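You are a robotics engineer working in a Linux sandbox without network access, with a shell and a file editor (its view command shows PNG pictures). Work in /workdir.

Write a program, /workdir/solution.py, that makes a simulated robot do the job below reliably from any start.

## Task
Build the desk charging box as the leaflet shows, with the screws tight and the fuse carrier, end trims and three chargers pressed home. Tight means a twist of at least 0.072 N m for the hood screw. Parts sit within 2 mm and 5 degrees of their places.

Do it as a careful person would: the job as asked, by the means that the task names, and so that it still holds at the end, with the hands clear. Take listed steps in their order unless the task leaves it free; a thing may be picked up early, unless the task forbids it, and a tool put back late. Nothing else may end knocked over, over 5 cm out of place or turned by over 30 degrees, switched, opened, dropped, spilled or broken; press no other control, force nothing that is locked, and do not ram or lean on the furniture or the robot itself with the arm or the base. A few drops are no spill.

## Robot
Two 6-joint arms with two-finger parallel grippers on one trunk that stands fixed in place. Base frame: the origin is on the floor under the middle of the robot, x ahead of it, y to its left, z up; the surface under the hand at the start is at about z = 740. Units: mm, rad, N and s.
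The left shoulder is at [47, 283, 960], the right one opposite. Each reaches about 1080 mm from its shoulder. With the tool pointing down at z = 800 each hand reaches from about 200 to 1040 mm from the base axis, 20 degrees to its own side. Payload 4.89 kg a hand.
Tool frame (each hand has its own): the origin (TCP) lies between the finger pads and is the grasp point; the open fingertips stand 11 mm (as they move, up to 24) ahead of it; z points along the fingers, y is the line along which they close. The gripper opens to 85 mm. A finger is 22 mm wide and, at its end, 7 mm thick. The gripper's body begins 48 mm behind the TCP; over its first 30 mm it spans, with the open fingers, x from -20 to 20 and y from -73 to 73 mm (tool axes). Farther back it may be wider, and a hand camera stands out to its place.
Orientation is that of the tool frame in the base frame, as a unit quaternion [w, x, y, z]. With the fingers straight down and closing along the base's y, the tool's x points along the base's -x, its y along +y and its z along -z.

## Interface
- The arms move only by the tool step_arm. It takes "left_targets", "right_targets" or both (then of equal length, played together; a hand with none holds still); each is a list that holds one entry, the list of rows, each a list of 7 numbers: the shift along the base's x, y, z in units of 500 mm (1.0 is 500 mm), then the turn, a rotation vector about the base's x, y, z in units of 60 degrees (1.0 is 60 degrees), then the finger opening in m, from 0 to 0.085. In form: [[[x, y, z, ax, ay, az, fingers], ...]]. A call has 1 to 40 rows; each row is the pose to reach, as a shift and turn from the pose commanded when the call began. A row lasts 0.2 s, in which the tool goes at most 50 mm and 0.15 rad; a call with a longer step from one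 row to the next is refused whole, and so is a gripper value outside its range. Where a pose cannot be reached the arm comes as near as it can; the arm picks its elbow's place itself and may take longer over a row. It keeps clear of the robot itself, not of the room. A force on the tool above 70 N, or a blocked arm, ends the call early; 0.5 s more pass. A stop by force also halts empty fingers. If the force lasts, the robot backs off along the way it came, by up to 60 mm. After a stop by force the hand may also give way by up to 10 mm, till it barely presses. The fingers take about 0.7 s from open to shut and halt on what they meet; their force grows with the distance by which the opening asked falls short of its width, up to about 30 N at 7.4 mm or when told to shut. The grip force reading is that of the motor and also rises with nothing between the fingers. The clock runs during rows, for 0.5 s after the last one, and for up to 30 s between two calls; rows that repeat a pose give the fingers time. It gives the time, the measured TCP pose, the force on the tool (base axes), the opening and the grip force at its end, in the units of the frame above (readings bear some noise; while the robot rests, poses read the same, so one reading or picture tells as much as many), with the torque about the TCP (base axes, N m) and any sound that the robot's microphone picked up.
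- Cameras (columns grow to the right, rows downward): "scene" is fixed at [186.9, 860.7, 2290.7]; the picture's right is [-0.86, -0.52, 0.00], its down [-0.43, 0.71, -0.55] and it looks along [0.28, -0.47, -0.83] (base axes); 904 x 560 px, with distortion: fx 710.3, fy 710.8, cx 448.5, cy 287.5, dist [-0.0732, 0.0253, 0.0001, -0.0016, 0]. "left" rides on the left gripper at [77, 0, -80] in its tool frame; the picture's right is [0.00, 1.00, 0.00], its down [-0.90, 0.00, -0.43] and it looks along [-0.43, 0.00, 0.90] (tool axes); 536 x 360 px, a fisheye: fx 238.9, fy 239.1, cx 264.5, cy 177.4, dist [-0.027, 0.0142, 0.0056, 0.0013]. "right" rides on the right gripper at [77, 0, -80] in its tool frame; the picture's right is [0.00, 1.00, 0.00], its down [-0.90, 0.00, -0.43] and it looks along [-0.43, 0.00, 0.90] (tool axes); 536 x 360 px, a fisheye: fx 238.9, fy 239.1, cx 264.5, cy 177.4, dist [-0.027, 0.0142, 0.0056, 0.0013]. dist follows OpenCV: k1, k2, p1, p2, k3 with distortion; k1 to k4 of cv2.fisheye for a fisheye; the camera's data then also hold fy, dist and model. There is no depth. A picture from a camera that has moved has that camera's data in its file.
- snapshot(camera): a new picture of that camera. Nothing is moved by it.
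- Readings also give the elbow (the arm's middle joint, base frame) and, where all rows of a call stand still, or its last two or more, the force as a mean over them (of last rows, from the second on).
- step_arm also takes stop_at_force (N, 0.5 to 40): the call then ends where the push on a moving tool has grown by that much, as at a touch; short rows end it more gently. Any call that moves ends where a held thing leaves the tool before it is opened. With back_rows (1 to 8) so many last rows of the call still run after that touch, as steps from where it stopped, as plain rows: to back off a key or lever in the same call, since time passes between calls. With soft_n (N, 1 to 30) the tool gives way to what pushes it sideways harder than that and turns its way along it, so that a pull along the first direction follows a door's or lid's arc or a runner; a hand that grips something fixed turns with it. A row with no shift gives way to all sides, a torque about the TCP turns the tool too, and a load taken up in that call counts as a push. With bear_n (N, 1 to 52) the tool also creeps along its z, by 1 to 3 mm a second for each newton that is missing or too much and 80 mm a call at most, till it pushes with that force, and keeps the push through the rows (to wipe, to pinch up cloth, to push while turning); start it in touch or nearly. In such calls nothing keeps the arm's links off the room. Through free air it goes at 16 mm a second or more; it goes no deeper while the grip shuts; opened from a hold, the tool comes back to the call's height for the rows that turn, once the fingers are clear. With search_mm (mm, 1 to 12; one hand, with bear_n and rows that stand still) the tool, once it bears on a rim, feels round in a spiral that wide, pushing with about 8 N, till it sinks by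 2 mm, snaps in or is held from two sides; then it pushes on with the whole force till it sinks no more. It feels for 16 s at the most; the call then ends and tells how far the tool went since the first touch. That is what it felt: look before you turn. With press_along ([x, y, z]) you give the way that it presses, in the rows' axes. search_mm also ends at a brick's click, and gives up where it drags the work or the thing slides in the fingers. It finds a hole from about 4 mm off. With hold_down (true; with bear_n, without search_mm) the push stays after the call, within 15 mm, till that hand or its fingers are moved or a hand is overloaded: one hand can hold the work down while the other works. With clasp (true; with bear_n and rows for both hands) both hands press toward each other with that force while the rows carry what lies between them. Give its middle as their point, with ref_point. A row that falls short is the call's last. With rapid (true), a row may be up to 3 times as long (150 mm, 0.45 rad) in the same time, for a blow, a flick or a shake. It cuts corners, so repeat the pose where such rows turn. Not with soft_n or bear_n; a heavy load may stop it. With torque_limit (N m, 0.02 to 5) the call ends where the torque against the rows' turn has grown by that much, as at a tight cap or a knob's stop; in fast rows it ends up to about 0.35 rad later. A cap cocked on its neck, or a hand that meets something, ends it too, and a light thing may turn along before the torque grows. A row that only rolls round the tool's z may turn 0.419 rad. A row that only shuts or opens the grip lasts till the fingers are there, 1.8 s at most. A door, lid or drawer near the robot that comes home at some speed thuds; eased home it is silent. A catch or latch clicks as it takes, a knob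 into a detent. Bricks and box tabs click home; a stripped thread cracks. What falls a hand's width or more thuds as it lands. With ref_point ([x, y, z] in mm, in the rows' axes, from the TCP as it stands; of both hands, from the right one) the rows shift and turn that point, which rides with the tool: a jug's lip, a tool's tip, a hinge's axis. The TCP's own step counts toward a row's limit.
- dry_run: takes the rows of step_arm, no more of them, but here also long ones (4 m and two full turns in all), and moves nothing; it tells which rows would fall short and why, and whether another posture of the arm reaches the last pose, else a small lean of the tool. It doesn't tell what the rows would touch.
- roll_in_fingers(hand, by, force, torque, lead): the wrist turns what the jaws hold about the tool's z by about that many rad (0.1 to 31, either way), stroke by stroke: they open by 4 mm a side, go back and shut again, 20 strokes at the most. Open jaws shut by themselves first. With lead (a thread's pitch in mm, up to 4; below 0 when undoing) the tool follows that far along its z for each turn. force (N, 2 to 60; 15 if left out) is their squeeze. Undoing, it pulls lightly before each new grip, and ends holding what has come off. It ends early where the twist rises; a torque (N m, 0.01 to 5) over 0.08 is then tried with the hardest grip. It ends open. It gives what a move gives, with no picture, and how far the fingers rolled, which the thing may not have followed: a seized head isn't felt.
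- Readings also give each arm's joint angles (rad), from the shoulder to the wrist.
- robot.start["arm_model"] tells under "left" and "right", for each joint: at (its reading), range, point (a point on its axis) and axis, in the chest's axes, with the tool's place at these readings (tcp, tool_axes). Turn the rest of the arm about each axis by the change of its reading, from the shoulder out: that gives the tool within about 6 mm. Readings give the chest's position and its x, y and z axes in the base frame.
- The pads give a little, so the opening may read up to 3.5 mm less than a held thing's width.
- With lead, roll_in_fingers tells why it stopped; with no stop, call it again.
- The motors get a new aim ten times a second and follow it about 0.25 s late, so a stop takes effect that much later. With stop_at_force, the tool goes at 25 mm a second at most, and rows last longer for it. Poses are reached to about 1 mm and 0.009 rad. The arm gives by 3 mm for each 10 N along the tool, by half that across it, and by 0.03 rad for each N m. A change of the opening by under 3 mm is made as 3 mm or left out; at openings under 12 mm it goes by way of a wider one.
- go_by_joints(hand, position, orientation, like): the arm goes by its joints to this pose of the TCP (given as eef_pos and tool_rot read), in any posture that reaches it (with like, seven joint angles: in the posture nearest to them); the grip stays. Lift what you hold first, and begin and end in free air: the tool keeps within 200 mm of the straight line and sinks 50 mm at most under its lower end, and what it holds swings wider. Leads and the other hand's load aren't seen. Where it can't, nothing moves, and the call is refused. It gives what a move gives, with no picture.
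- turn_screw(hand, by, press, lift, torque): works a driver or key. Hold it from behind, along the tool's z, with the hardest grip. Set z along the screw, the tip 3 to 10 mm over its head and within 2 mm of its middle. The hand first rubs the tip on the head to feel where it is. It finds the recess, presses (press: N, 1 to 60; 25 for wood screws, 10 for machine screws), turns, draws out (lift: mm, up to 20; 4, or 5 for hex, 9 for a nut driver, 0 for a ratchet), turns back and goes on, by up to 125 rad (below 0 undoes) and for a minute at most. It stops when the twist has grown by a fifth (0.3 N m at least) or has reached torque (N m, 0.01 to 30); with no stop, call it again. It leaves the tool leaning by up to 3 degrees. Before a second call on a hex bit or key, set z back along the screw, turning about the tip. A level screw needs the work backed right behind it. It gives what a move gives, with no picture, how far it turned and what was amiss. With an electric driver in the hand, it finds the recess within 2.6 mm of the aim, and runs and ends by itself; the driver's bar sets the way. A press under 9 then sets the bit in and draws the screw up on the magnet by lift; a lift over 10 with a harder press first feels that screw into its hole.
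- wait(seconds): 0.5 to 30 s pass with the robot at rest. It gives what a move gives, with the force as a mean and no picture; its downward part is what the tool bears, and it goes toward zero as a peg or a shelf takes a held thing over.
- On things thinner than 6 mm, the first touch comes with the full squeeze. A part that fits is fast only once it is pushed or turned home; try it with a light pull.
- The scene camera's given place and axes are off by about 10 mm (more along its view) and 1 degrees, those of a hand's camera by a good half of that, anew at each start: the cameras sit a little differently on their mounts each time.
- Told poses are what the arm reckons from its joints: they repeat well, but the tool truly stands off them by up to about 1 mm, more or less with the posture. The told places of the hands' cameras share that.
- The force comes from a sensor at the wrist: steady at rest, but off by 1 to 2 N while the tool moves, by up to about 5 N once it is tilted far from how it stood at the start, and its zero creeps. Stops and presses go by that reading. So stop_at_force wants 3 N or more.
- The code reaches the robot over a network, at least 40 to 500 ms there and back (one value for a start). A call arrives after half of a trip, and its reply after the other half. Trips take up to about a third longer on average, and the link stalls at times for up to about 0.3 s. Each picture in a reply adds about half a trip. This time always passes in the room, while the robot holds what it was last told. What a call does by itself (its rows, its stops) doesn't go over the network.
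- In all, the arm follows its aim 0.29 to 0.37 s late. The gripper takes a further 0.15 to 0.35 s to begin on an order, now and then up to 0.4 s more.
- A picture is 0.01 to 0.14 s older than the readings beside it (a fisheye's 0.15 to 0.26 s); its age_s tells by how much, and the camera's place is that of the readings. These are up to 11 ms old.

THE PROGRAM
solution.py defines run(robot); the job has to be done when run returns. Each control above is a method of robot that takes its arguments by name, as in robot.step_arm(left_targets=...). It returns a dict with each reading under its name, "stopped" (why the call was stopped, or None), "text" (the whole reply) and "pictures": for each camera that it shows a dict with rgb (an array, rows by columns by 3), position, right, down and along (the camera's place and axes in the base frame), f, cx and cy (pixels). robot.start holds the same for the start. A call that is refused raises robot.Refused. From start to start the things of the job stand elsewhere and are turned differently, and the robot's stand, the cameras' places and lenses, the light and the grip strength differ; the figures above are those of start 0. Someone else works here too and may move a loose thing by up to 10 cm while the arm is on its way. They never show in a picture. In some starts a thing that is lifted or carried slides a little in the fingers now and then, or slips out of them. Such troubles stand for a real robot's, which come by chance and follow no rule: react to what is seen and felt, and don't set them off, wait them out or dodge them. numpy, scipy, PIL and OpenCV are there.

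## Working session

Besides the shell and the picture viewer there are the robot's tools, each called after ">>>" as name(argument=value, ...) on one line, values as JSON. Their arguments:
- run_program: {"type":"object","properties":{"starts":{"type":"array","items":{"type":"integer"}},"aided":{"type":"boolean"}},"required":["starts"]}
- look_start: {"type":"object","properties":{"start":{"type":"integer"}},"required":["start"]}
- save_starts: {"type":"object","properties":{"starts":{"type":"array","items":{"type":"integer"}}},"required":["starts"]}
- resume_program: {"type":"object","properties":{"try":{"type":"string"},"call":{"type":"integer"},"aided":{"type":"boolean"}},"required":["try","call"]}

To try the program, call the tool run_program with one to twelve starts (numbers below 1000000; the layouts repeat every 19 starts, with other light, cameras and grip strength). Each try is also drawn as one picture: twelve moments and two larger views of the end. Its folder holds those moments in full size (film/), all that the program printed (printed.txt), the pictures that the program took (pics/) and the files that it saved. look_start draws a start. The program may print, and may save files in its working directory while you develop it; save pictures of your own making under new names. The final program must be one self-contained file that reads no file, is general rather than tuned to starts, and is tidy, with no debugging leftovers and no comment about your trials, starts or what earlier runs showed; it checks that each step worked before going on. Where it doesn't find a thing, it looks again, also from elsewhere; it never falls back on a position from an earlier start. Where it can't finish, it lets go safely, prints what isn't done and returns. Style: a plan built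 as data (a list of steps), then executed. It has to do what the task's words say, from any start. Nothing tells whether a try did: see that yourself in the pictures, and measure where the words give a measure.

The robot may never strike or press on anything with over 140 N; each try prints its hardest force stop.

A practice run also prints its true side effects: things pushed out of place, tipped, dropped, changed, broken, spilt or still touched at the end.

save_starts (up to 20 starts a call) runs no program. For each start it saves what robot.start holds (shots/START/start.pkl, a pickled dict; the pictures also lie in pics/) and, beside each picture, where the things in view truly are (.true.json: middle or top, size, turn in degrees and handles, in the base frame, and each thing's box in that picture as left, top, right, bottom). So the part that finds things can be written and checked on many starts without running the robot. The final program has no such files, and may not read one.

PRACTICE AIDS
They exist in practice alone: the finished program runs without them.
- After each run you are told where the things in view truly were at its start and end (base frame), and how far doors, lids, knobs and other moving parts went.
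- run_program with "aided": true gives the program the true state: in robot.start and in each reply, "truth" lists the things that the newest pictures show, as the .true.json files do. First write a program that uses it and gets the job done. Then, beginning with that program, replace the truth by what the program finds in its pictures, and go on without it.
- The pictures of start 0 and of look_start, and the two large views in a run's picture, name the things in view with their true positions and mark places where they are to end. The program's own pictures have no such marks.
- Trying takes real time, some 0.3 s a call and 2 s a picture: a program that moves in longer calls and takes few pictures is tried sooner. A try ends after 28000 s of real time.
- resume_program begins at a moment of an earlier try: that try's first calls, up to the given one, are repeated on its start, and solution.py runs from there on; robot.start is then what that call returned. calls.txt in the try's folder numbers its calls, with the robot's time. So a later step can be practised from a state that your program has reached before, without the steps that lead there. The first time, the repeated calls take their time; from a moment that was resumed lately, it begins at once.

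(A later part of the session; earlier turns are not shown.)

>>> run_program(starts=[117,118,119,120,122,123,124,126], aided=true)

```text
start 117: the program ran to its end; ended at 847 s after 336 calls; force stops 0; side effects: none; picture: runs/042_start117/film.png
truly, at the start (base frame, mm): charging box foot middle [537.0, -34.0, 762.0], turned 105.0 degrees; green busbar middle [747.0, -65.0, 767.0], turned -90.0 degrees; brown busbar middle [783.0, -65.0, 771.0], turned -90.0 degrees; blue busbar middle [819.0, -65.0, 771.0], turned -90.0 degrees; fuse block middle [676.0, 294.0, 765.0], turned 43.0 degrees; switch module middle [651.0, 414.0, 763.0], turned -85.0 degrees; socket module middle [882.0, 388.0, 766.0], turned 131.0 degrees; socket module middle [856.0, 295.0, 772.0], turned 163.0 degrees; socket module middle [845.0, 215.0, 772.0], turned -90.0 degrees; usb module middle [710.0, 201.0, 772.0], turned 57.0 degrees; window hood middle [883.0, -65.0, 775.0], turned -90.0 degrees; fuse carrier middle [604.0, 204.0, 753.0], turned -180.0 degrees; hood screw middle [640.0, -330.0, 760.0], turned -90.0 degrees; hood screw middle [731.0, -325.0, 756.0], turned -44.0 degrees; hood screw middle [640.0, -398.0, 760.0], turned -90.0 degrees; hood screw middle [734.0, -535.0, 743.0], turned -87.0 degrees
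truly, at the end (base frame, mm): charging box foot middle [537.0, -34.0, 762.0], turned 105.0 degrees; green busbar middle [528.0, -2.0, 753.0], turned -75.0 degrees; brown busbar middle [540.0, 1.0, 757.0], turned -75.0 degrees; blue busbar middle [516.0, -5.0, 757.0], turned -75.0 degrees; fuse block middle [676.0, 294.0, 765.0], turned 43.0 degrees; switch module middle [651.0, 414.0, 763.0], turned -85.0 degrees; socket module middle [882.0, 388.0, 766.0], turned 131.0 degrees; socket module middle [856.0, 295.0, 772.0], turned 163.0 degrees; socket module middle [845.0, 215.0, 772.0], turned -90.0 degrees; usb module middle [710.0, 201.0, 772.0], turned 57.0 degrees; window hood middle [883.0, -65.0, 775.0], turned -90.0 degrees; fuse carrier middle [604.0, 204.0, 753.0], turned -180.0 degrees; end trim middle [697.0, -350.0, 758.0], turned 0.0 degrees; end trim middle [697.0, -445.0, 758.0], turned 0.0 degrees; cube charger middle [777.0, -342.0, 778.0], turned -90.0 degrees; cube charger middle [777.0, -410.0, 778.0], turned -90.0 degrees
fit green bar: the green bar was released (test)
fit brown bar: the brown bar was released (test)
fit blue bar: the blue bar was released (test)
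BUILT

start 118: the program ran to its end; ended at 815 s after 343 calls; force stops 0; side effects: none; picture: runs/042_start118/film.png
truly, at the start (base frame, mm): charging box foot middle [597.0, -97.0, 762.0], turned -116.0 degrees; green busbar middle [787.0, -72.0, 767.0], turned -92.0 degrees; brown busbar middle [823.0, -73.0, 771.0], turned -92.0 degrees; blue busbar middle [859.0, -74.0, 771.0], turned -92.0 degrees; fuse block middle [665.0, 320.0, 765.0], turned -31.0 degrees; switch module middle [799.0, 304.0, 774.0], turned -54.0 degrees; socket module middle [920.0, 350.0, 772.0], turned 28.0 degrees; socket module middle [893.0, 282.0, 772.0], turned -90.0 degrees; socket module middle [892.0, 172.0, 766.0], turned -179.0 degrees; usb module middle [763.0, 214.0, 772.0], turned 140.0 degrees; window hood middle [923.0, -77.0, 775.0], turned -92.0 degrees; fuse carrier middle [655.0, 139.0, 746.0], turned 10.0 degrees; hood screw middle [653.0, -388.0, 743.0], turned 105.0 degrees; hood screw middle [689.0, -464.0, 755.0], turned -101.0 degrees; end trim middle [747.0, -350.0, 758.0], turned 0.0 degrees; end trim middle [747.0, -445.0, 758.0], turned 0.0 degrees
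truly, at the end (base frame, mm): charging box foot middle [597.0, -97.0, 762.0], turned -116.0 degrees; green busbar middle [582.0, -128.0, 753.0], turned 64.0 degrees; brown busbar middle [571.0, -122.0, 757.0], turned -116.0 degrees; blue busbar middle [594.0, -133.0, 757.0], turned -116.0 degrees; fuse block middle [665.0, 320.0, 765.0], turned -31.0 degrees; switch module middle [799.0, 304.0, 774.0], turned -54.0 degrees; socket module middle [920.0, 350.0, 772.0], turned 28.0 degrees; socket module middle [893.0, 282.0, 772.0], turned -90.0 degrees; socket module middle [892.0, 172.0, 766.0], turned -179.0 degrees; usb module middle [763.0, 214.0, 772.0], turned 140.0 degrees; window hood middle [923.0, -77.0, 775.0], turned -92.0 degrees; fuse carrier middle [655.0, 139.0, 746.0], turned 10.0 degrees; end trim middle [747.0, -350.0, 758.0], turned 0.0 degrees; end trim middle [747.0, -445.0, 758.0], turned 0.0 degrees; cube charger middle [827.0, -342.0, 778.0], turned -90.0 degrees; cube charger middle [827.0, -410.0, 778.0], turned -90.0 degrees
fit green bar: the green bar was released (test)
fit brown bar: the brown bar was released (test)
fit blue bar: the blue bar was released (test)
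BUILT

start 119: the program ran to its end; ended at 1893 s after 743 calls; force stops 0; side effects: none; picture: runs/042_start119/film.png
truly, at the start (base frame, mm): charging box foot middle [526.0, 99.0, 762.0], turned 73.0 degrees; green busbar middle [697.0, 85.0, 767.0], turned -90.0 degrees; brown busbar middle [733.0, 85.0, 771.0], turned -90.0 degrees; blue busbar middle [769.0, 85.0, 771.0], turned -90.0 degrees; fuse block middle [584.0, 521.0, 765.0], turned -133.0 degrees; switch module middle [842.0, 322.0, 768.0], turned -119.0 degrees; socket module middle [795.0, 495.0, 772.0], turned -90.0 degrees; socket module middle [795.0, 430.0, 772.0], turned -90.0 degrees; socket module middle [620.0, 445.0, 772.0], turned -90.0 degrees; usb module middle [695.0, 380.0, 772.0], turned -90.0 degrees; window hood middle [833.0, 85.0, 775.0], turned -90.0 degrees; fuse carrier middle [673.0, 336.0, 758.0], turned -91.0 degrees; hood screw middle [590.0, -180.0, 760.0], turned -90.0 degrees; hood screw middle [590.0, -214.0, 760.0], turned -90.0 degrees; hood screw middle [590.0, -248.0, 760.0], turned -90.0 degrees; hood screw middle [558.0, -381.0, 743.0], turned -89.0 degrees
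truly, at the end (base frame, mm): charging box foot middle [525.0, 103.0, 762.0], turned 73.0 degrees; green busbar middle [568.0, 107.0, 754.0], turned -128.0 degrees; brown busbar middle [449.0, 341.0, 749.0], turned 90.0 degrees; blue busbar middle [769.0, 85.0, 771.0], turned -90.0 degrees; fuse block middle [584.0, 521.0, 765.0], turned -133.0 degrees; switch module middle [842.0, 322.0, 768.0], turned -119.0 degrees; socket module middle [795.0, 495.0, 772.0], turned -90.0 degrees; socket module middle [795.0, 430.0, 772.0], turned -90.0 degrees; socket module middle [620.0, 445.0, 772.0], turned -90.0 degrees; usb module middle [695.0, 380.0, 772.0], turned -90.0 degrees; window hood middle [833.0, 85.0, 775.0], turned -90.0 degrees; fuse carrier middle [673.0, 336.0, 758.0], turned -91.0 degrees; hood screw middle [590.0, -180.0, 760.0], turned -90.0 degrees; hood screw middle [590.0, -214.0, 760.0], turned -90.0 degrees; end trim middle [647.0, -200.0, 758.0], turned 0.0 degrees; end trim middle [647.0, -295.0, 758.0], turned 0.0 degrees
truly, parts that move: way bar (green end pushed in: it drives in; red: o slides from -5 (shut) to 5 (open) mm: 5 at the start, 5 to 5 on the way, 5 at the end
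fit green bar: the green bar was released (test)
fit green bar: the green bar does not show where it was
fit green bar: the green bar does not show where it was
fit green bar: the green bar does not show where it was
fit green bar: the green bar does not show where it was
fit green bar: the green bar does not show where it was
fit green bar: the green bar is the wrong way up
fit brown bar: the brown bar was released (test)
fit brown bar: the fingers do not get at the brown bar
fit brown bar: the fingers do not get at the brown bar
fit brown bar: the fingers did not close on the brown bar
fit brown bar: the brown bar left the fingers
fit brown bar: the box does not show where it was
fit brown bar: the brown bar has slid too far in the fingers
fit brown bar: the brown bar left the fingers
fit brown bar: the brown bar has slid too far in the fingers
fit brown bar: the brown bar has slid too far in the fingers
LEFT 4

start 120: the program ran to its end; ended at 1413 s after 556 calls; force stops 0; side effects: none; picture: runs/042_start120/film.png
truly, at the start (base frame, mm): charging box foot middle [557.0, -35.0, 762.0], turned -85.0 degrees; green busbar middle [697.0, -15.0, 767.0], turned -90.0 degrees; brown busbar middle [733.0, -15.0, 771.0], turned -90.0 degrees; blue busbar middle [769.0, -15.0, 771.0], turned -90.0 degrees; fuse block middle [584.0, 356.0, 765.0], turned -36.0 degrees; switch module middle [706.0, 433.0, 768.0], turned -154.0 degrees; socket module middle [811.0, 419.0, 772.0], turned 44.0 degrees; socket module middle [795.0, 330.0, 772.0], turned -90.0 degrees; socket module middle [795.0, 265.0, 772.0], turned -90.0 degrees; usb module middle [702.0, 293.0, 772.0], turned 99.0 degrees; window hood middle [833.0, -15.0, 775.0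], turned -90.0 degrees; fuse carrier middle [695.0, 206.0, 746.0], turned 103.0 degrees; hood screw middle [594.0, -459.0, 755.0], turned 114.0 degrees; end trim middle [647.0, -300.0, 758.0], turned 0.0 degrees; end trim middle [647.0, -395.0, 758.0], turned 0.0 degrees; cube charger middle [727.0, -292.0, 778.0], turned -90.0 degrees
truly, at the end (base frame, mm): charging box foot middle [557.0, -35.0, 762.0], turned -85.0 degrees; green busbar middle [560.0, -70.0, 753.0], turned 95.0 degrees; brown busbar middle [548.0, -71.0, 757.0], turned -85.0 degrees; blue busbar middle [572.0, -68.0, 757.0], turned -85.0 degrees; fuse block middle [584.0, 356.0, 765.0], turned -36.0 degrees; switch module middle [706.0, 433.0, 768.0], turned -154.0 degrees; socket module middle [811.0, 419.0, 772.0], turned 44.0 degrees; socket module middle [795.0, 330.0, 772.0], turned -90.0 degrees; socket module middle [795.0, 265.0, 772.0], turned -90.0 degrees; usb module middle [702.0, 293.0, 772.0], turned 99.0 degrees; window hood middle [833.0, -15.0, 775.0], turned -90.0 degrees; fuse carrier middle [695.0, 206.0, 746.0], turned 103.0 degrees; hood screw middle [557.0, -273.0, 743.0], turned -94.0 degrees; end trim middle [647.0, -300.0, 758.0], turned 0.0 degrees; end trim middle [647.0, -395.0, 758.0], turned 0.0 degrees; cube charger middle [727.0, -292.0, 778.0], turned -90.0 degrees
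fit green bar: the green bar was released (test)
fit green bar: the green bar does not show clearly
fit green bar: the green bar does not show clearly
fit green bar: the fingers did not close on the green bar
fit green bar: the fingers did not close on the green bar
fit green bar: the fingers did not close on the green bar
fit green bar: the fingers do not get at the green bar
fit green bar: the fingers do not get at the green bar
fit green bar: the fingers do not get at the green bar
fit brown bar: the brown bar was released (test)
fit blue bar: the blue bar was released (test)
BUILT

start 122: the program ran to its end; ended at 738 s after 256 calls; force stops 0; side effects: none; picture: runs/042_start122/film.png
truly, at the start (base frame, mm): charging box foot middle [520.0, 78.0, 762.0], turned -62.0 degrees; green busbar middle [697.0, 85.0, 767.0], turned -90.0 degrees; brown busbar middle [733.0, 85.0, 771.0], turned -90.0 degrees; blue busbar middle [769.0, 85.0, 771.0], turned -90.0 degrees; fuse block middle [626.0, 488.0, 765.0], turned -15.0 degrees; switch module middle [728.0, 494.0, 774.0], turned 130.0 degrees; socket module middle [795.0, 495.0, 772.0], turned -90.0 degrees; socket module middle [845.0, 431.0, 766.0], turned -70.0 degrees; socket module middle [760.0, 299.0, 767.0], turned -90.0 degrees; usb module middle [576.0, 396.0, 772.0], turned -26.0 degrees; window hood middle [833.0, 85.0, 775.0], turned -90.0 degrees; fuse carrier middle [611.0, 307.0, 746.0], turned -120.0 degrees; hood screw middle [557.0, -201.0, 748.0], turned -126.0 degrees; hood screw middle [590.0, -248.0, 760.0], turned -90.0 degrees; hood screw middle [595.0, -341.0, 756.0], turned 160.0 degrees; end trim middle [647.0, -200.0, 758.0], turned 0.0 degrees
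truly, at the end (base frame, mm): charging box foot middle [520.0, 78.0, 762.0], turned -62.0 degrees; green busbar middle [450.0, 461.0, 742.0], turned -90.0 degrees; brown busbar middle [733.0, 85.0, 771.0], turned -90.0 degrees; blue busbar middle [769.0, 85.0, 771.0], turned -90.0 degrees; fuse block middle [626.0, 488.0, 765.0], turned -15.0 degrees; switch module middle [728.0, 494.0, 774.0], turned 130.0 degrees; socket module middle [795.0, 495.0, 772.0], turned -90.0 degrees; socket module middle [845.0, 431.0, 766.0], turned -70.0 degrees; socket module middle [760.0, 299.0, 767.0], turned -90.0 degrees; usb module middle [576.0, 396.0, 772.0], turned -26.0 degrees; window hood middle [833.0, 85.0, 775.0], turned -90.0 degrees; fuse carrier middle [611.0, 307.0, 746.0], turned -120.0 degrees; end trim middle [647.0, -200.0, 758.0], turned 0.0 degrees; end trim middle [659.0, -275.0, 758.0], turned 25.0 degrees; cube charger middle [727.0, -192.0, 778.0], turned -90.0 degrees; cube charger middle [727.0, -260.0, 778.0], turned -90.0 degrees
fit green bar: the green bar left the fingers
fit green bar: the green bar left the fingers
fit green bar: the green bar is the wrong way up
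fit green bar: the left arm does not get to its goal
fit green bar: the left arm does not get to its goal
fit green bar: the left arm does not get to its goal
fit green bar: the left arm does not get to its goal
fit green bar: the left arm does not get to its goal
fit green bar: the left arm does not get to its goal
fit green bar: the left arm does not get to its goal
LEFT 6

start 123: the program ran to its end; ended at 874 s after 349 calls; force stops 0; side effects: none; picture: runs/042_start123/film.png
truly, at the start (base frame, mm): charging box foot middle [623.0, -61.0, 762.0], turned -90.0 degrees; green busbar middle [747.0, -65.0, 767.0], turned -90.0 degrees; brown busbar middle [783.0, -65.0, 771.0], turned -90.0 degrees; blue busbar middle [819.0, -65.0, 771.0], turned -90.0 degrees; fuse block middle [813.0, 292.0, 765.0], turned -18.0 degrees; switch module middle [711.0, 315.0, 774.0], turned 3.0 degrees; socket module middle [775.0, 389.0, 766.0], turned 150.0 degrees; socket module middle [766.0, 210.0, 772.0], turned -57.0 degrees; socket module middle [845.0, 180.0, 772.0], turned -73.0 degrees; usb module middle [606.0, 198.0, 766.0], turned 46.0 degrees; window hood middle [873.0, -83.0, 775.0], turned 90.0 degrees; fuse carrier middle [669.0, 160.0, 746.0], turned 60.0 degrees; hood screw middle [640.0, -330.0, 760.0], turned -90.0 degrees; hood screw middle [604.0, -323.0, 743.0], turned 178.0 degrees; hood screw middle [640.0, -398.0, 760.0], turned -90.0 degrees; hood screw middle [597.0, -520.0, 743.0], turned -160.0 degrees
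truly, at the end (base frame, mm): charging box foot middle [623.0, -61.0, 762.0], turned -90.0 degrees; green busbar middle [560.0, -108.0, 742.0], turned -84.0 degrees; brown busbar middle [778.0, -64.0, 771.0], turned -91.0 degrees; blue busbar middle [815.0, -64.0, 771.0], turned -91.0 degrees; fuse block middle [813.0, 292.0, 765.0], turned -18.0 degrees; switch module middle [711.0, 315.0, 774.0], turned 3.0 degrees; socket module middle [775.0, 389.0, 766.0], turned 150.0 degrees; socket module middle [766.0, 210.0, 772.0], turned -57.0 degrees; socket module middle [845.0, 180.0, 772.0], turned -73.0 degrees; usb module middle [606.0, 198.0, 766.0], turned 46.0 degrees; window hood middle [868.0, -83.0, 775.0], turned 89.0 degrees; fuse carrier middle [669.0, 160.0, 746.0], turned 60.0 degrees; end trim middle [697.0, -350.0, 758.0], turned 0.0 degrees; end trim middle [697.0, -445.0, 758.0], turned 0.0 degrees; cube charger middle [777.0, -342.0, 778.0], turned -90.0 degrees; cube charger middle [777.0, -410.0, 778.0], turned -90.0 degrees
fit green bar: the green bar turned in the fingers
fit green bar: the fingers did not close on the green bar
fit green bar: the right arm does not get to its goal
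fit green bar: the right arm does not get to its goal
fit green bar: the right arm does not get to its goal
fit green bar: the green bar does not show where it was
fit green bar: the green bar does not show where it was
fit green bar: the green bar left the fingers
fit green bar: the green bar left the fingers
fit green bar: the green bar was released (test)
LEFT 6

start 124: the program ran to its end; ended at 1172 s after 432 calls; force stops 0; side effects: none; picture: runs/042_start124/film.png
truly, at the start (base frame, mm): charging box foot middle [668.0, 98.0, 762.0], turned 125.0 degrees; green busbar middle [847.0, 85.0, 767.0], turned -90.0 degrees; brown busbar middle [883.0, 85.0, 771.0], turned -90.0 degrees; blue busbar middle [919.0, 85.0, 771.0], turned -90.0 degrees; fuse block middle [877.0, 359.0, 765.0], turned 79.0 degrees; switch module middle [835.0, 505.0, 774.0], turned -13.0 degrees; socket module middle [948.0, 529.0, 772.0], turned 121.0 degrees; socket module middle [937.0, 448.0, 772.0], turned -85.0 degrees; socket module middle [949.0, 356.0, 772.0], turned 122.0 degrees; usb module middle [744.0, 394.0, 772.0], turned 44.0 degrees; window hood middle [983.0, 85.0, 775.0], turned -90.0 degrees; fuse carrier middle [730.0, 340.0, 758.0], turned -79.0 degrees; end trim middle [797.0, -200.0, 758.0], turned 0.0 degrees; end trim middle [811.0, -315.0, 758.0], turned -48.0 degrees; cube charger middle [877.0, -192.0, 778.0], turned -90.0 degrees; cube charger middle [877.0, -260.0, 778.0], turned -90.0 degrees
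truly, at the end (base frame, mm): charging box foot middle [668.0, 98.0, 762.0], turned 125.0 degrees; green busbar middle [649.0, 125.0, 753.0], turned -55.0 degrees; brown busbar middle [659.0, 133.0, 757.0], turned -56.0 degrees; blue busbar middle [638.0, 119.0, 757.0], turned -56.0 degrees; fuse block middle [877.0, 359.0, 765.0], turned 79.0 degrees; switch module middle [833.0, 409.0, 774.0], turned -19.0 degrees; socket module middle [948.0, 529.0, 772.0], turned 121.0 degrees; socket module middle [937.0, 448.0, 772.0], turned -85.0 degrees; socket module middle [949.0, 356.0, 772.0], turned 122.0 degrees; usb module middle [744.0, 394.0, 772.0], turned 44.0 degrees; window hood middle [983.0, 85.0, 775.0], turned -90.0 degrees; fuse carrier middle [730.0, 340.0, 758.0], turned -80.0 degrees; end trim middle [797.0, -200.0, 758.0], turned 0.0 degrees; end trim middle [811.0, -315.0, 758.0], turned -48.0 degrees; cube charger middle [877.0, -192.0, 778.0], turned -90.0 degrees; cube charger middle [877.0, -260.0, 778.0], turned -90.0 degrees
fit green bar: the green bar was released (test)
fit brown bar: the brown bar was released (test)
fit blue bar: the blue bar was released (test)
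BUILT

start 126: the program ran to its end; ended at 1155 s after 461 calls; force stops 0; side effects: none; picture: runs/042_start126/film.png
truly, at the start (base frame, mm): charging box foot middle [556.0, -13.0, 762.0], turned 76.0 degrees; green busbar middle [697.0, -15.0, 767.0], turned -90.0 degrees; brown busbar middle [733.0, -15.0, 771.0], turned -90.0 degrees; blue busbar middle [769.0, -15.0, 771.0], turned -90.0 degrees; fuse block middle [575.0, 418.0, 765.0], turned 2.0 degrees; switch module middle [678.0, 399.0, 774.0], turned 83.0 degrees; socket module middle [796.0, 403.0, 772.0], turned -59.0 degrees; socket module middle [721.0, 276.0, 772.0], turned -15.0 degrees; socket module middle [782.0, 249.0, 772.0], turned -95.0 degrees; usb module middle [643.0, 243.0, 772.0], turned 17.0 degrees; window hood middle [833.0, -15.0, 775.0], turned -90.0 degrees; fuse carrier middle [558.0, 244.0, 758.0], turned -116.0 degrees; hood screw middle [772.0, -240.0, 743.0], turned 153.0 degrees; hood screw middle [619.0, -277.0, 756.0], turned 72.0 degrees; hood screw middle [590.0, -348.0, 760.0], turned -90.0 degrees; end trim middle [658.0, -276.0, 758.0], turned 157.0 degrees
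truly, at the end (base frame, mm): charging box foot middle [556.0, -12.0, 762.0], turned 76.0 degrees; green busbar middle [564.0, 21.0, 753.0], turned -104.0 degrees; brown busbar middle [576.0, 18.0, 757.0], turned 76.0 degrees; blue busbar middle [553.0, 24.0, 757.0], turned -104.0 degrees; fuse block middle [575.0, 418.0, 765.0], turned 2.0 degrees; switch module middle [678.0, 399.0, 774.0], turned 83.0 degrees; socket module middle [796.0, 403.0, 772.0], turned -59.0 degrees; socket module middle [721.0, 276.0, 772.0], turned -15.0 degrees; socket module middle [782.0, 249.0, 772.0], turned -95.0 degrees; usb module middle [618.0, 331.0, 772.0], turned 15.0 degrees; window hood middle [833.0, -15.0, 775.0], turned -90.0 degrees; fuse carrier middle [558.0, 244.0, 758.0], turned -116.0 degrees; hood screw middle [772.0, -240.0, 743.0], turned 153.0 degrees; hood screw middle [619.0, -277.0, 756.0], turned 72.0 degrees; hood screw middle [590.0, -348.0, 760.0], turned -90.0 degrees; end trim middle [658.0, -276.0, 758.0], turned 157.0 degrees
fit green bar: the green bar was released (test)
fit brown bar: the brown bar was released (test)
fit blue bar: the blue bar does not show where it was
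fit blue bar: the blue bar was released (test)
BUILT
```

```bash
cd /workdir; cat dev/lg.sh; dev/lg.sh 042_start122 170 | sed -n '/STEP fit green/,$p' | head -90
```

```text
#!/bin/bash
f=$(ls -d /workdir/runs/$1* | head -1)/log.txt
grep -v "^\[[0-9]* [0-9]*s\]     \(step_arm\|picture\|wait\|settle\)" $f | cut -c1-${2:-200}
[107 762s] STEP fit green bar (34, 0.0, 8.0) 0
[114 776s]   box 0.80 [-0.18 -0.15  0.12] [-0. -0.  0.]
[119 786s] examine green bar 0.65 [697.1  84.9 762. ] y89.9 t0.0
[119 786s]   TRUTH d[ 0.1 -0.1  0. ] yaw -0 tilt 0/0
[119 786s] take green bar left 5.0 [ 0.   0.  28.4] y-0.0 t180.0 7.0
[122 792s]   confirm 0.67 [-0.    0.05 -0.  ] [-0.  -0.  -0.1]
[129 801s] TROUBLE fit green bar the green bar left the fingers
[129 801s] STEP fit green bar (34, 0.0, 8.0) 1
[131 802s] searching green bar
[138 817s] large green bar 0.35 [574.5  51.1 762. ] y117.7 t0.0
[138 823s] large green bar 0.40 [577.8  37.5 752. ] y117.4 t0.0
[138 826s] large green bar 0.40 [577.8  37.4 752. ] y117.5 t0.0
[138 831s] large green bar 0.40 [578.4  33.4 754.7] y116.6 t0.0
[138 839s] large green bar 0.40 [578.4  33.5 754.7] y116.6 t0.0
[138 846s] large green bar 0.44 [585.4  50.9 754.5] y116.6 t90.0
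[138 855s] large green bar 0.87 [585.4  52.9 742.5] y116.6 t90.0
[138 861s] large green bar 0.87 [585.4  52.9 742.5] y116.6 t90.0
[147 888s] examine green bar 0.77 [585.2  53.3 742.5] y116.6 t90.0
[147 888s]   TRUTH d[-0.3 -0.5  0.5] yaw -0 tilt 90/90
[147 892s] take green bar right 10.0 [35.  23.8  5. ] y-180.0 t90.0 3.0
[150 900s]   confirm 0.73 [ 0.   -0.51  0.02] [ 0. -0.  0.]
[157 909s] hand over to 5.0 [ 0.   0.  28.4] y180.0 t180.0 at [486.   -1.  926.6] y112.9 t47.9
[158 911s] TROUBLE fit green bar the green bar left the fingers
[158 911s] STEP fit green bar (34, 0.0, 8.0) 2
[159 912s] searching green bar
[165 927s] large green bar 0.28 [486.8   8.  762. ] y111.9 t0.0
[165 933s] large green bar 0.35 [479.5  -4.  752. ] y111.8 t0.0
[165 940s] large green bar 0.35 [479.6  -4.2 752. ] y111.9 t0.0
[165 947s] large green bar 0.35 [479.7  -4.2 752. ] y111.9 t0.0
[165 955s] large green bar 0.35 [479.6  -4.2 752. ] y111.9 t0.0
[165 959s] large green bar 0.51 [480.4   1.3 754.5] y111.9 t90.0
[165 966s] large green bar 0.81 [480.9   6.4 742.5] y111.9 t90.0
[165 974s] large green bar 0.81 [480.8   6.4 742.5] y111.9 t90.0
[174 999s] examine green bar 0.72 [480.7   6.7 742.5] y111.9 t90.0
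[174 999s]   TRUTH d[0.3 0.5 0.5] yaw -0 tilt 90/90
[174 1001s] take green bar right 10.0 [35.  23.8  5. ] y-180.0 t90.0 7.0
[177 1007s]   confirm 0.71 [-0.    1.76  0.09] [ 0.  -0.  -0.1]
[183 1016s] hand over to 5.0 [ 0.   0.  28.4] y180.0 t180.0 at [486.   -1.  926.6] y112.9 t47.9
[187 1023s]   taker sees 0.37 [ 0.62  1.53 -7.46] [-0.7 -0.2 -0. ]
[197 1041s]   copper -0.80 1.47
[197 1041s] TROUBLE fit green bar the green bar is the wrong way up
[197 1041s] STEP fit green bar (34, 0.0, 8.0) 3
[199 1046s] set aside green bar [450.  461.9 750. ] y-90.0 t180.0
[213 1078s] examine green bar 0.68 [452.8 461.7 747.4] y-89.9 t130.0
[213 1078s]   TRUTH d[-0.   0.7  2.1] yaw 0 tilt 130/90
[213 1080s] take green bar left 10.875412627617628 [  0.1  18.1 -10.2] y-0.1 t50.0 7.0
[215 1083s]   confirm 0.51 [-0.   -0.79 -0.  ] [0. 0. 0.]
[220 1090s] set aside green bar [453.8 462.  749.4] y-90.0 t130.0
[231 1104s] TROUBLE fit green bar the left arm does not get to its goal
[231 1104s] STEP fit green bar (34, 0.0, 8.0) 4
[235 1108s] TROUBLE fit green bar the left arm does not get to its goal
[235 1108s] STEP fit green bar (34, 0.0, 8.0) 5
[239 1112s] TROUBLE fit green bar the left arm does not get to its goal
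[239 1112s] STEP fit green bar (34, 0.0, 8.0) 6
[243 1116s] TROUBLE fit green bar the left arm does not get to its goal
[243 1116s] STEP fit green bar (34, 0.0, 8.0) 7
[247 1120s] TROUBLE fit green bar the left arm does not get to its goal
[247 1120s] STEP fit green bar (34, 0.0, 8.0) 8
[251 1123s] TROUBLE fit green bar the left arm does not get to its goal
[251 1123s] STEP fit green bar (34, 0.0, 8.0) 9
[255 1128s] TROUBLE fit green bar the left arm does not get to its goal
[256 1129s] END 6
[256 1129s] snap 256 {}
```

```bash
cd /workdir && dev/lg.sh 042_start123 170 | sed -n '/STEP fit green/,$p' | head -110
```

```text
[108 736s] STEP fit green bar (34, 0.0, 8.0) 0
[113 747s]   box 0.65 [-0.13  0.37 -0.35] [-0.   0.   0.2]
[118 759s] examine green bar 0.70 [738.5 -62.6 762.1] y90.0 t40.4
[118 759s]   TRUTH d[-5.3  2.4 -1.1] yaw -0 tilt 40/0
[118 759s] take green bar right 10.0 [-35.   23.8   5. ] y-180.0 t90.0 4.5
[120 762s]   confirm 0.36 [-0.02  1.3   0.05] [ 0.   0.1 -0.4]
[127 771s] hand over to 5.0 [ 0.   0.  28.4] y180.0 t180.0 at [533.3  -1.  926.6] y112.9 t47.9
[128 773s] TROUBLE fit green bar the green bar turned in the fingers
[128 773s] STEP fit green bar (34, 0.0, 8.0) 1
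[129 775s] set aside green bar [ 463.  -288.4  749.1] y90.0 t90.0
[143 799s] examine green bar 0.39 [ 465.1 -290.3  746.2] y90.4 t90.0
[143 799s]   TRUTH d[ 2.1 -0.3  1.2] yaw 0 tilt 90/0
[143 799s] take green bar left 10.0 [-35.   23.8   5. ] y-0.0 t90.0 7.0
[147 807s]   confirm 0.34 [0.01 1.14 0.01] [ 0. -0. -0.]
[154 814s] TROUBLE fit green bar the fingers did not close on the green bar
[154 814s] STEP fit green bar (34, 0.0, 8.0) 2
[161 823s] TROUBLE fit green bar the right arm does not get to its goal
[161 823s] STEP fit green bar (34, 0.0, 8.0) 3
[165 827s] TROUBLE fit green bar the right arm does not get to its goal
[165 827s] STEP fit green bar (34, 0.0, 8.0) 4
[169 831s] TROUBLE fit green bar the right arm does not get to its goal
[169 831s] STEP fit green bar (34, 0.0, 8.0) 5
[180 857s] examine green bar 0.38 [ 465.  -290.5  747.8] y90.4 t119.3
[180 857s]   TRUTH d[-0.7 -0.4  0.3] yaw 0 tilt 119/0
[180 860s] take green bar left 11.167335666950287 [ 0.  20.2 -6.3] y-0.0 t60.7 7.0
[184 868s]   confirm 0.08 [-0.    1.02  0.  ] [ 0.   0.  -0.1]
[184 868s] TROUBLE fit green bar the green bar does not show where it was
[184 868s] STEP fit green bar (34, 0.0, 8.0) 6
[197 899s] examine green bar 0.40 [ 467.1 -289.5  744.6] y89.9 t123.2
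[197 899s]   TRUTH d[ 1.3  0.5 -3.2] yaw -0 tilt 123/0
[197 901s] take green bar right 11.105260393595895 [-0.4 19.5 -7.8] y0.9 t56.8 7.0
[199 905s]   confirm 0.16 [-0.   -0.29 -0.  ] [-0.  -0.   0.5]
[205 912s] set aside green bar [ 472.2 -288.4  749.9] y-90.0 t123.2
[219 943s] examine green bar 0.42 [ 470.4 -288.   751.4] y-91.6 t131.8
[219 943s]   TRUTH d[-2.4 -0.   3.1] yaw -2 tilt 132/0
[219 946s] take green bar right 10.787760681996458 [  0.7  17.7 -10.8] y-1.3 t48.2 7.0
[222 951s]   confirm 0.09 [-0.01  0.71  0.  ] [-0.   0.  -0.4]
[222 951s] TROUBLE fit green bar the green bar does not show where it was
[222 951s] STEP fit green bar (34, 0.0, 8.0) 7
[232 971s] examine green bar 0.35 [ 470.  -284.   751.4] y-91.4 t131.8
[232 971s]   TRUTH d[-2.7  4.   3.1] yaw -1 tilt 132/0
[232 972s] take green bar left 10.78776206160205 [  0.7  17.7 -10.8] y178.7 t48.2 7.0
[236 981s]   confirm 0.22 [ 0.   -0.01  0.  ] [ 0.   0.  -0.3]
[241 989s] set aside green bar [491.2 311.7 753.9] y90.0 t131.8
[257 1018s] examine green bar 0.54 [492.7 313.9 751.6] y88.8 t131.8
[257 1018s]   TRUTH d[ 1.4 -1.1  3.2] yaw -1 tilt 132/0
[257 1019s] take green bar left 10.787769472006078 [  0.6  17.7 -10.8] y178.8 t48.2 7.0
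[259 1022s]   confirm 0.12 [0.   0.23 0.  ] [-0.  -0.   0.8]
[264 1027s] set aside green bar [491.2 311.7 754.4] y90.0 t131.8
[278 1053s] examine green bar 0.49 [494.4 313.7 750. ] y90.3 t180.0
[278 1053s]   TRUTH d[-0.6  0.7  0. ] yaw 0 tilt 180/0
[278 1055s] take green bar left 5.0 [-34.    0.  -20.4] y180.0 t0.0 7.0
[281 1061s]   confirm 0.15 [-0.  -0.7  0. ] [ 0.  -0.   0.2]
[286 1066s] hand over to 5.0 [ 0.   0.  28.4] y180.0 t180.0 at [533.1   3.2 930.6] y57.4 t96.6
[287 1069s] TROUBLE fit green bar the green bar left the fingers
[287 1069s] STEP fit green bar (34, 0.0, 8.0) 8
[288 1069s] searching green bar
[296 1089s] large green bar 0.38 [526.8 312.2 762. ] y92.2 t0.0
[296 1093s] large green bar 0.49 [523.5 297.  752. ] y91.8 t0.0
[296 1099s] large green bar 0.75 [519.1 297.5 740. ] y91.8 t0.0
[296 1104s] large green bar 0.75 [519.1 297.5 740. ] y91.8 t0.0
[296 1108s] large green bar 0.75 [519.1 297.5 740. ] y91.8 t0.0
[296 1111s] large green bar 0.75 [519.1 297.5 740. ] y91.8 t0.0
[296 1115s] large green bar 0.75 [519.1 297.5 740. ] y91.8 t0.0
[296 1119s] large green bar 0.75 [519.1 297.5 740. ] y91.8 t0.0
[305 1138s] examine green bar 0.62 [519.6 297.6 740. ] y91.8 t0.0
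[305 1138s]   TRUTH d[0.6 0.6 0. ] yaw -0 tilt 0/0
[305 1139s] take green bar right 5.0 [ 0.   0.  28.4] y180.0 t180.0 7.0
[310 1147s]   confirm 0.62 [-0.    0.15  0.  ] [ 0.   0.  -0.2]
[316 1153s] TROUBLE fit green bar the green bar left the fingers
[316 1153s] STEP fit green bar (34, 0.0, 8.0) 9
[317 1154s] searching green bar
[326 1171s] large green bar 0.26 [515.3 290.9 762. ] y89.8 t0.0
[326 1175s] large green bar 0.42 [519.  289.9 752. ] y91.9 t0.0
[326 1179s] large green bar 0.72 [519.8 297.7 740. ] y91.9 t0.0
[326 1183s] large green bar 0.71 [519.8 297.7 740. ] y91.9 t0.0
[326 1188s] large green bar 0.72 [519.8 297.7 740. ] y91.9 t0.0
[326 1196s] large green bar 0.72 [519.8 297.7 740. ] y91.9 t0.0
[326 1205s] large green bar 0.72 [519.8 297.7 740. ] y91.9 t0.0
[326 1216s] large green bar 0.72 [519.8 297.7 740. ] y91.9 t0.0
[335 1240s] examine green bar 0.65 [519.9 297.6 740. ] y91.9 t0.0
[335 1240s]   TRUTH d[-0.1  0.6  0. ] yaw -0 tilt 0/0
[335 1241s] take green bar left 5.0 [ 0.   0.  28.4] y-0.0 t180.0 7.0
[338 1246s]   confirm 0.68 [-0.   -0.09 -0.  ] [ 0.  0. -0.]
[345 1254s]   copper 0.22 0.28
[347 1256s] CHAOS green bar [ 44.16 -24.07  63.06] [   0.4    0.1 -173.2]
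[347 1256s] TROUBLE fit green bar the green bar was released (test)
[349 1259s] END 6
[349 1259s] snap 349 {}
```

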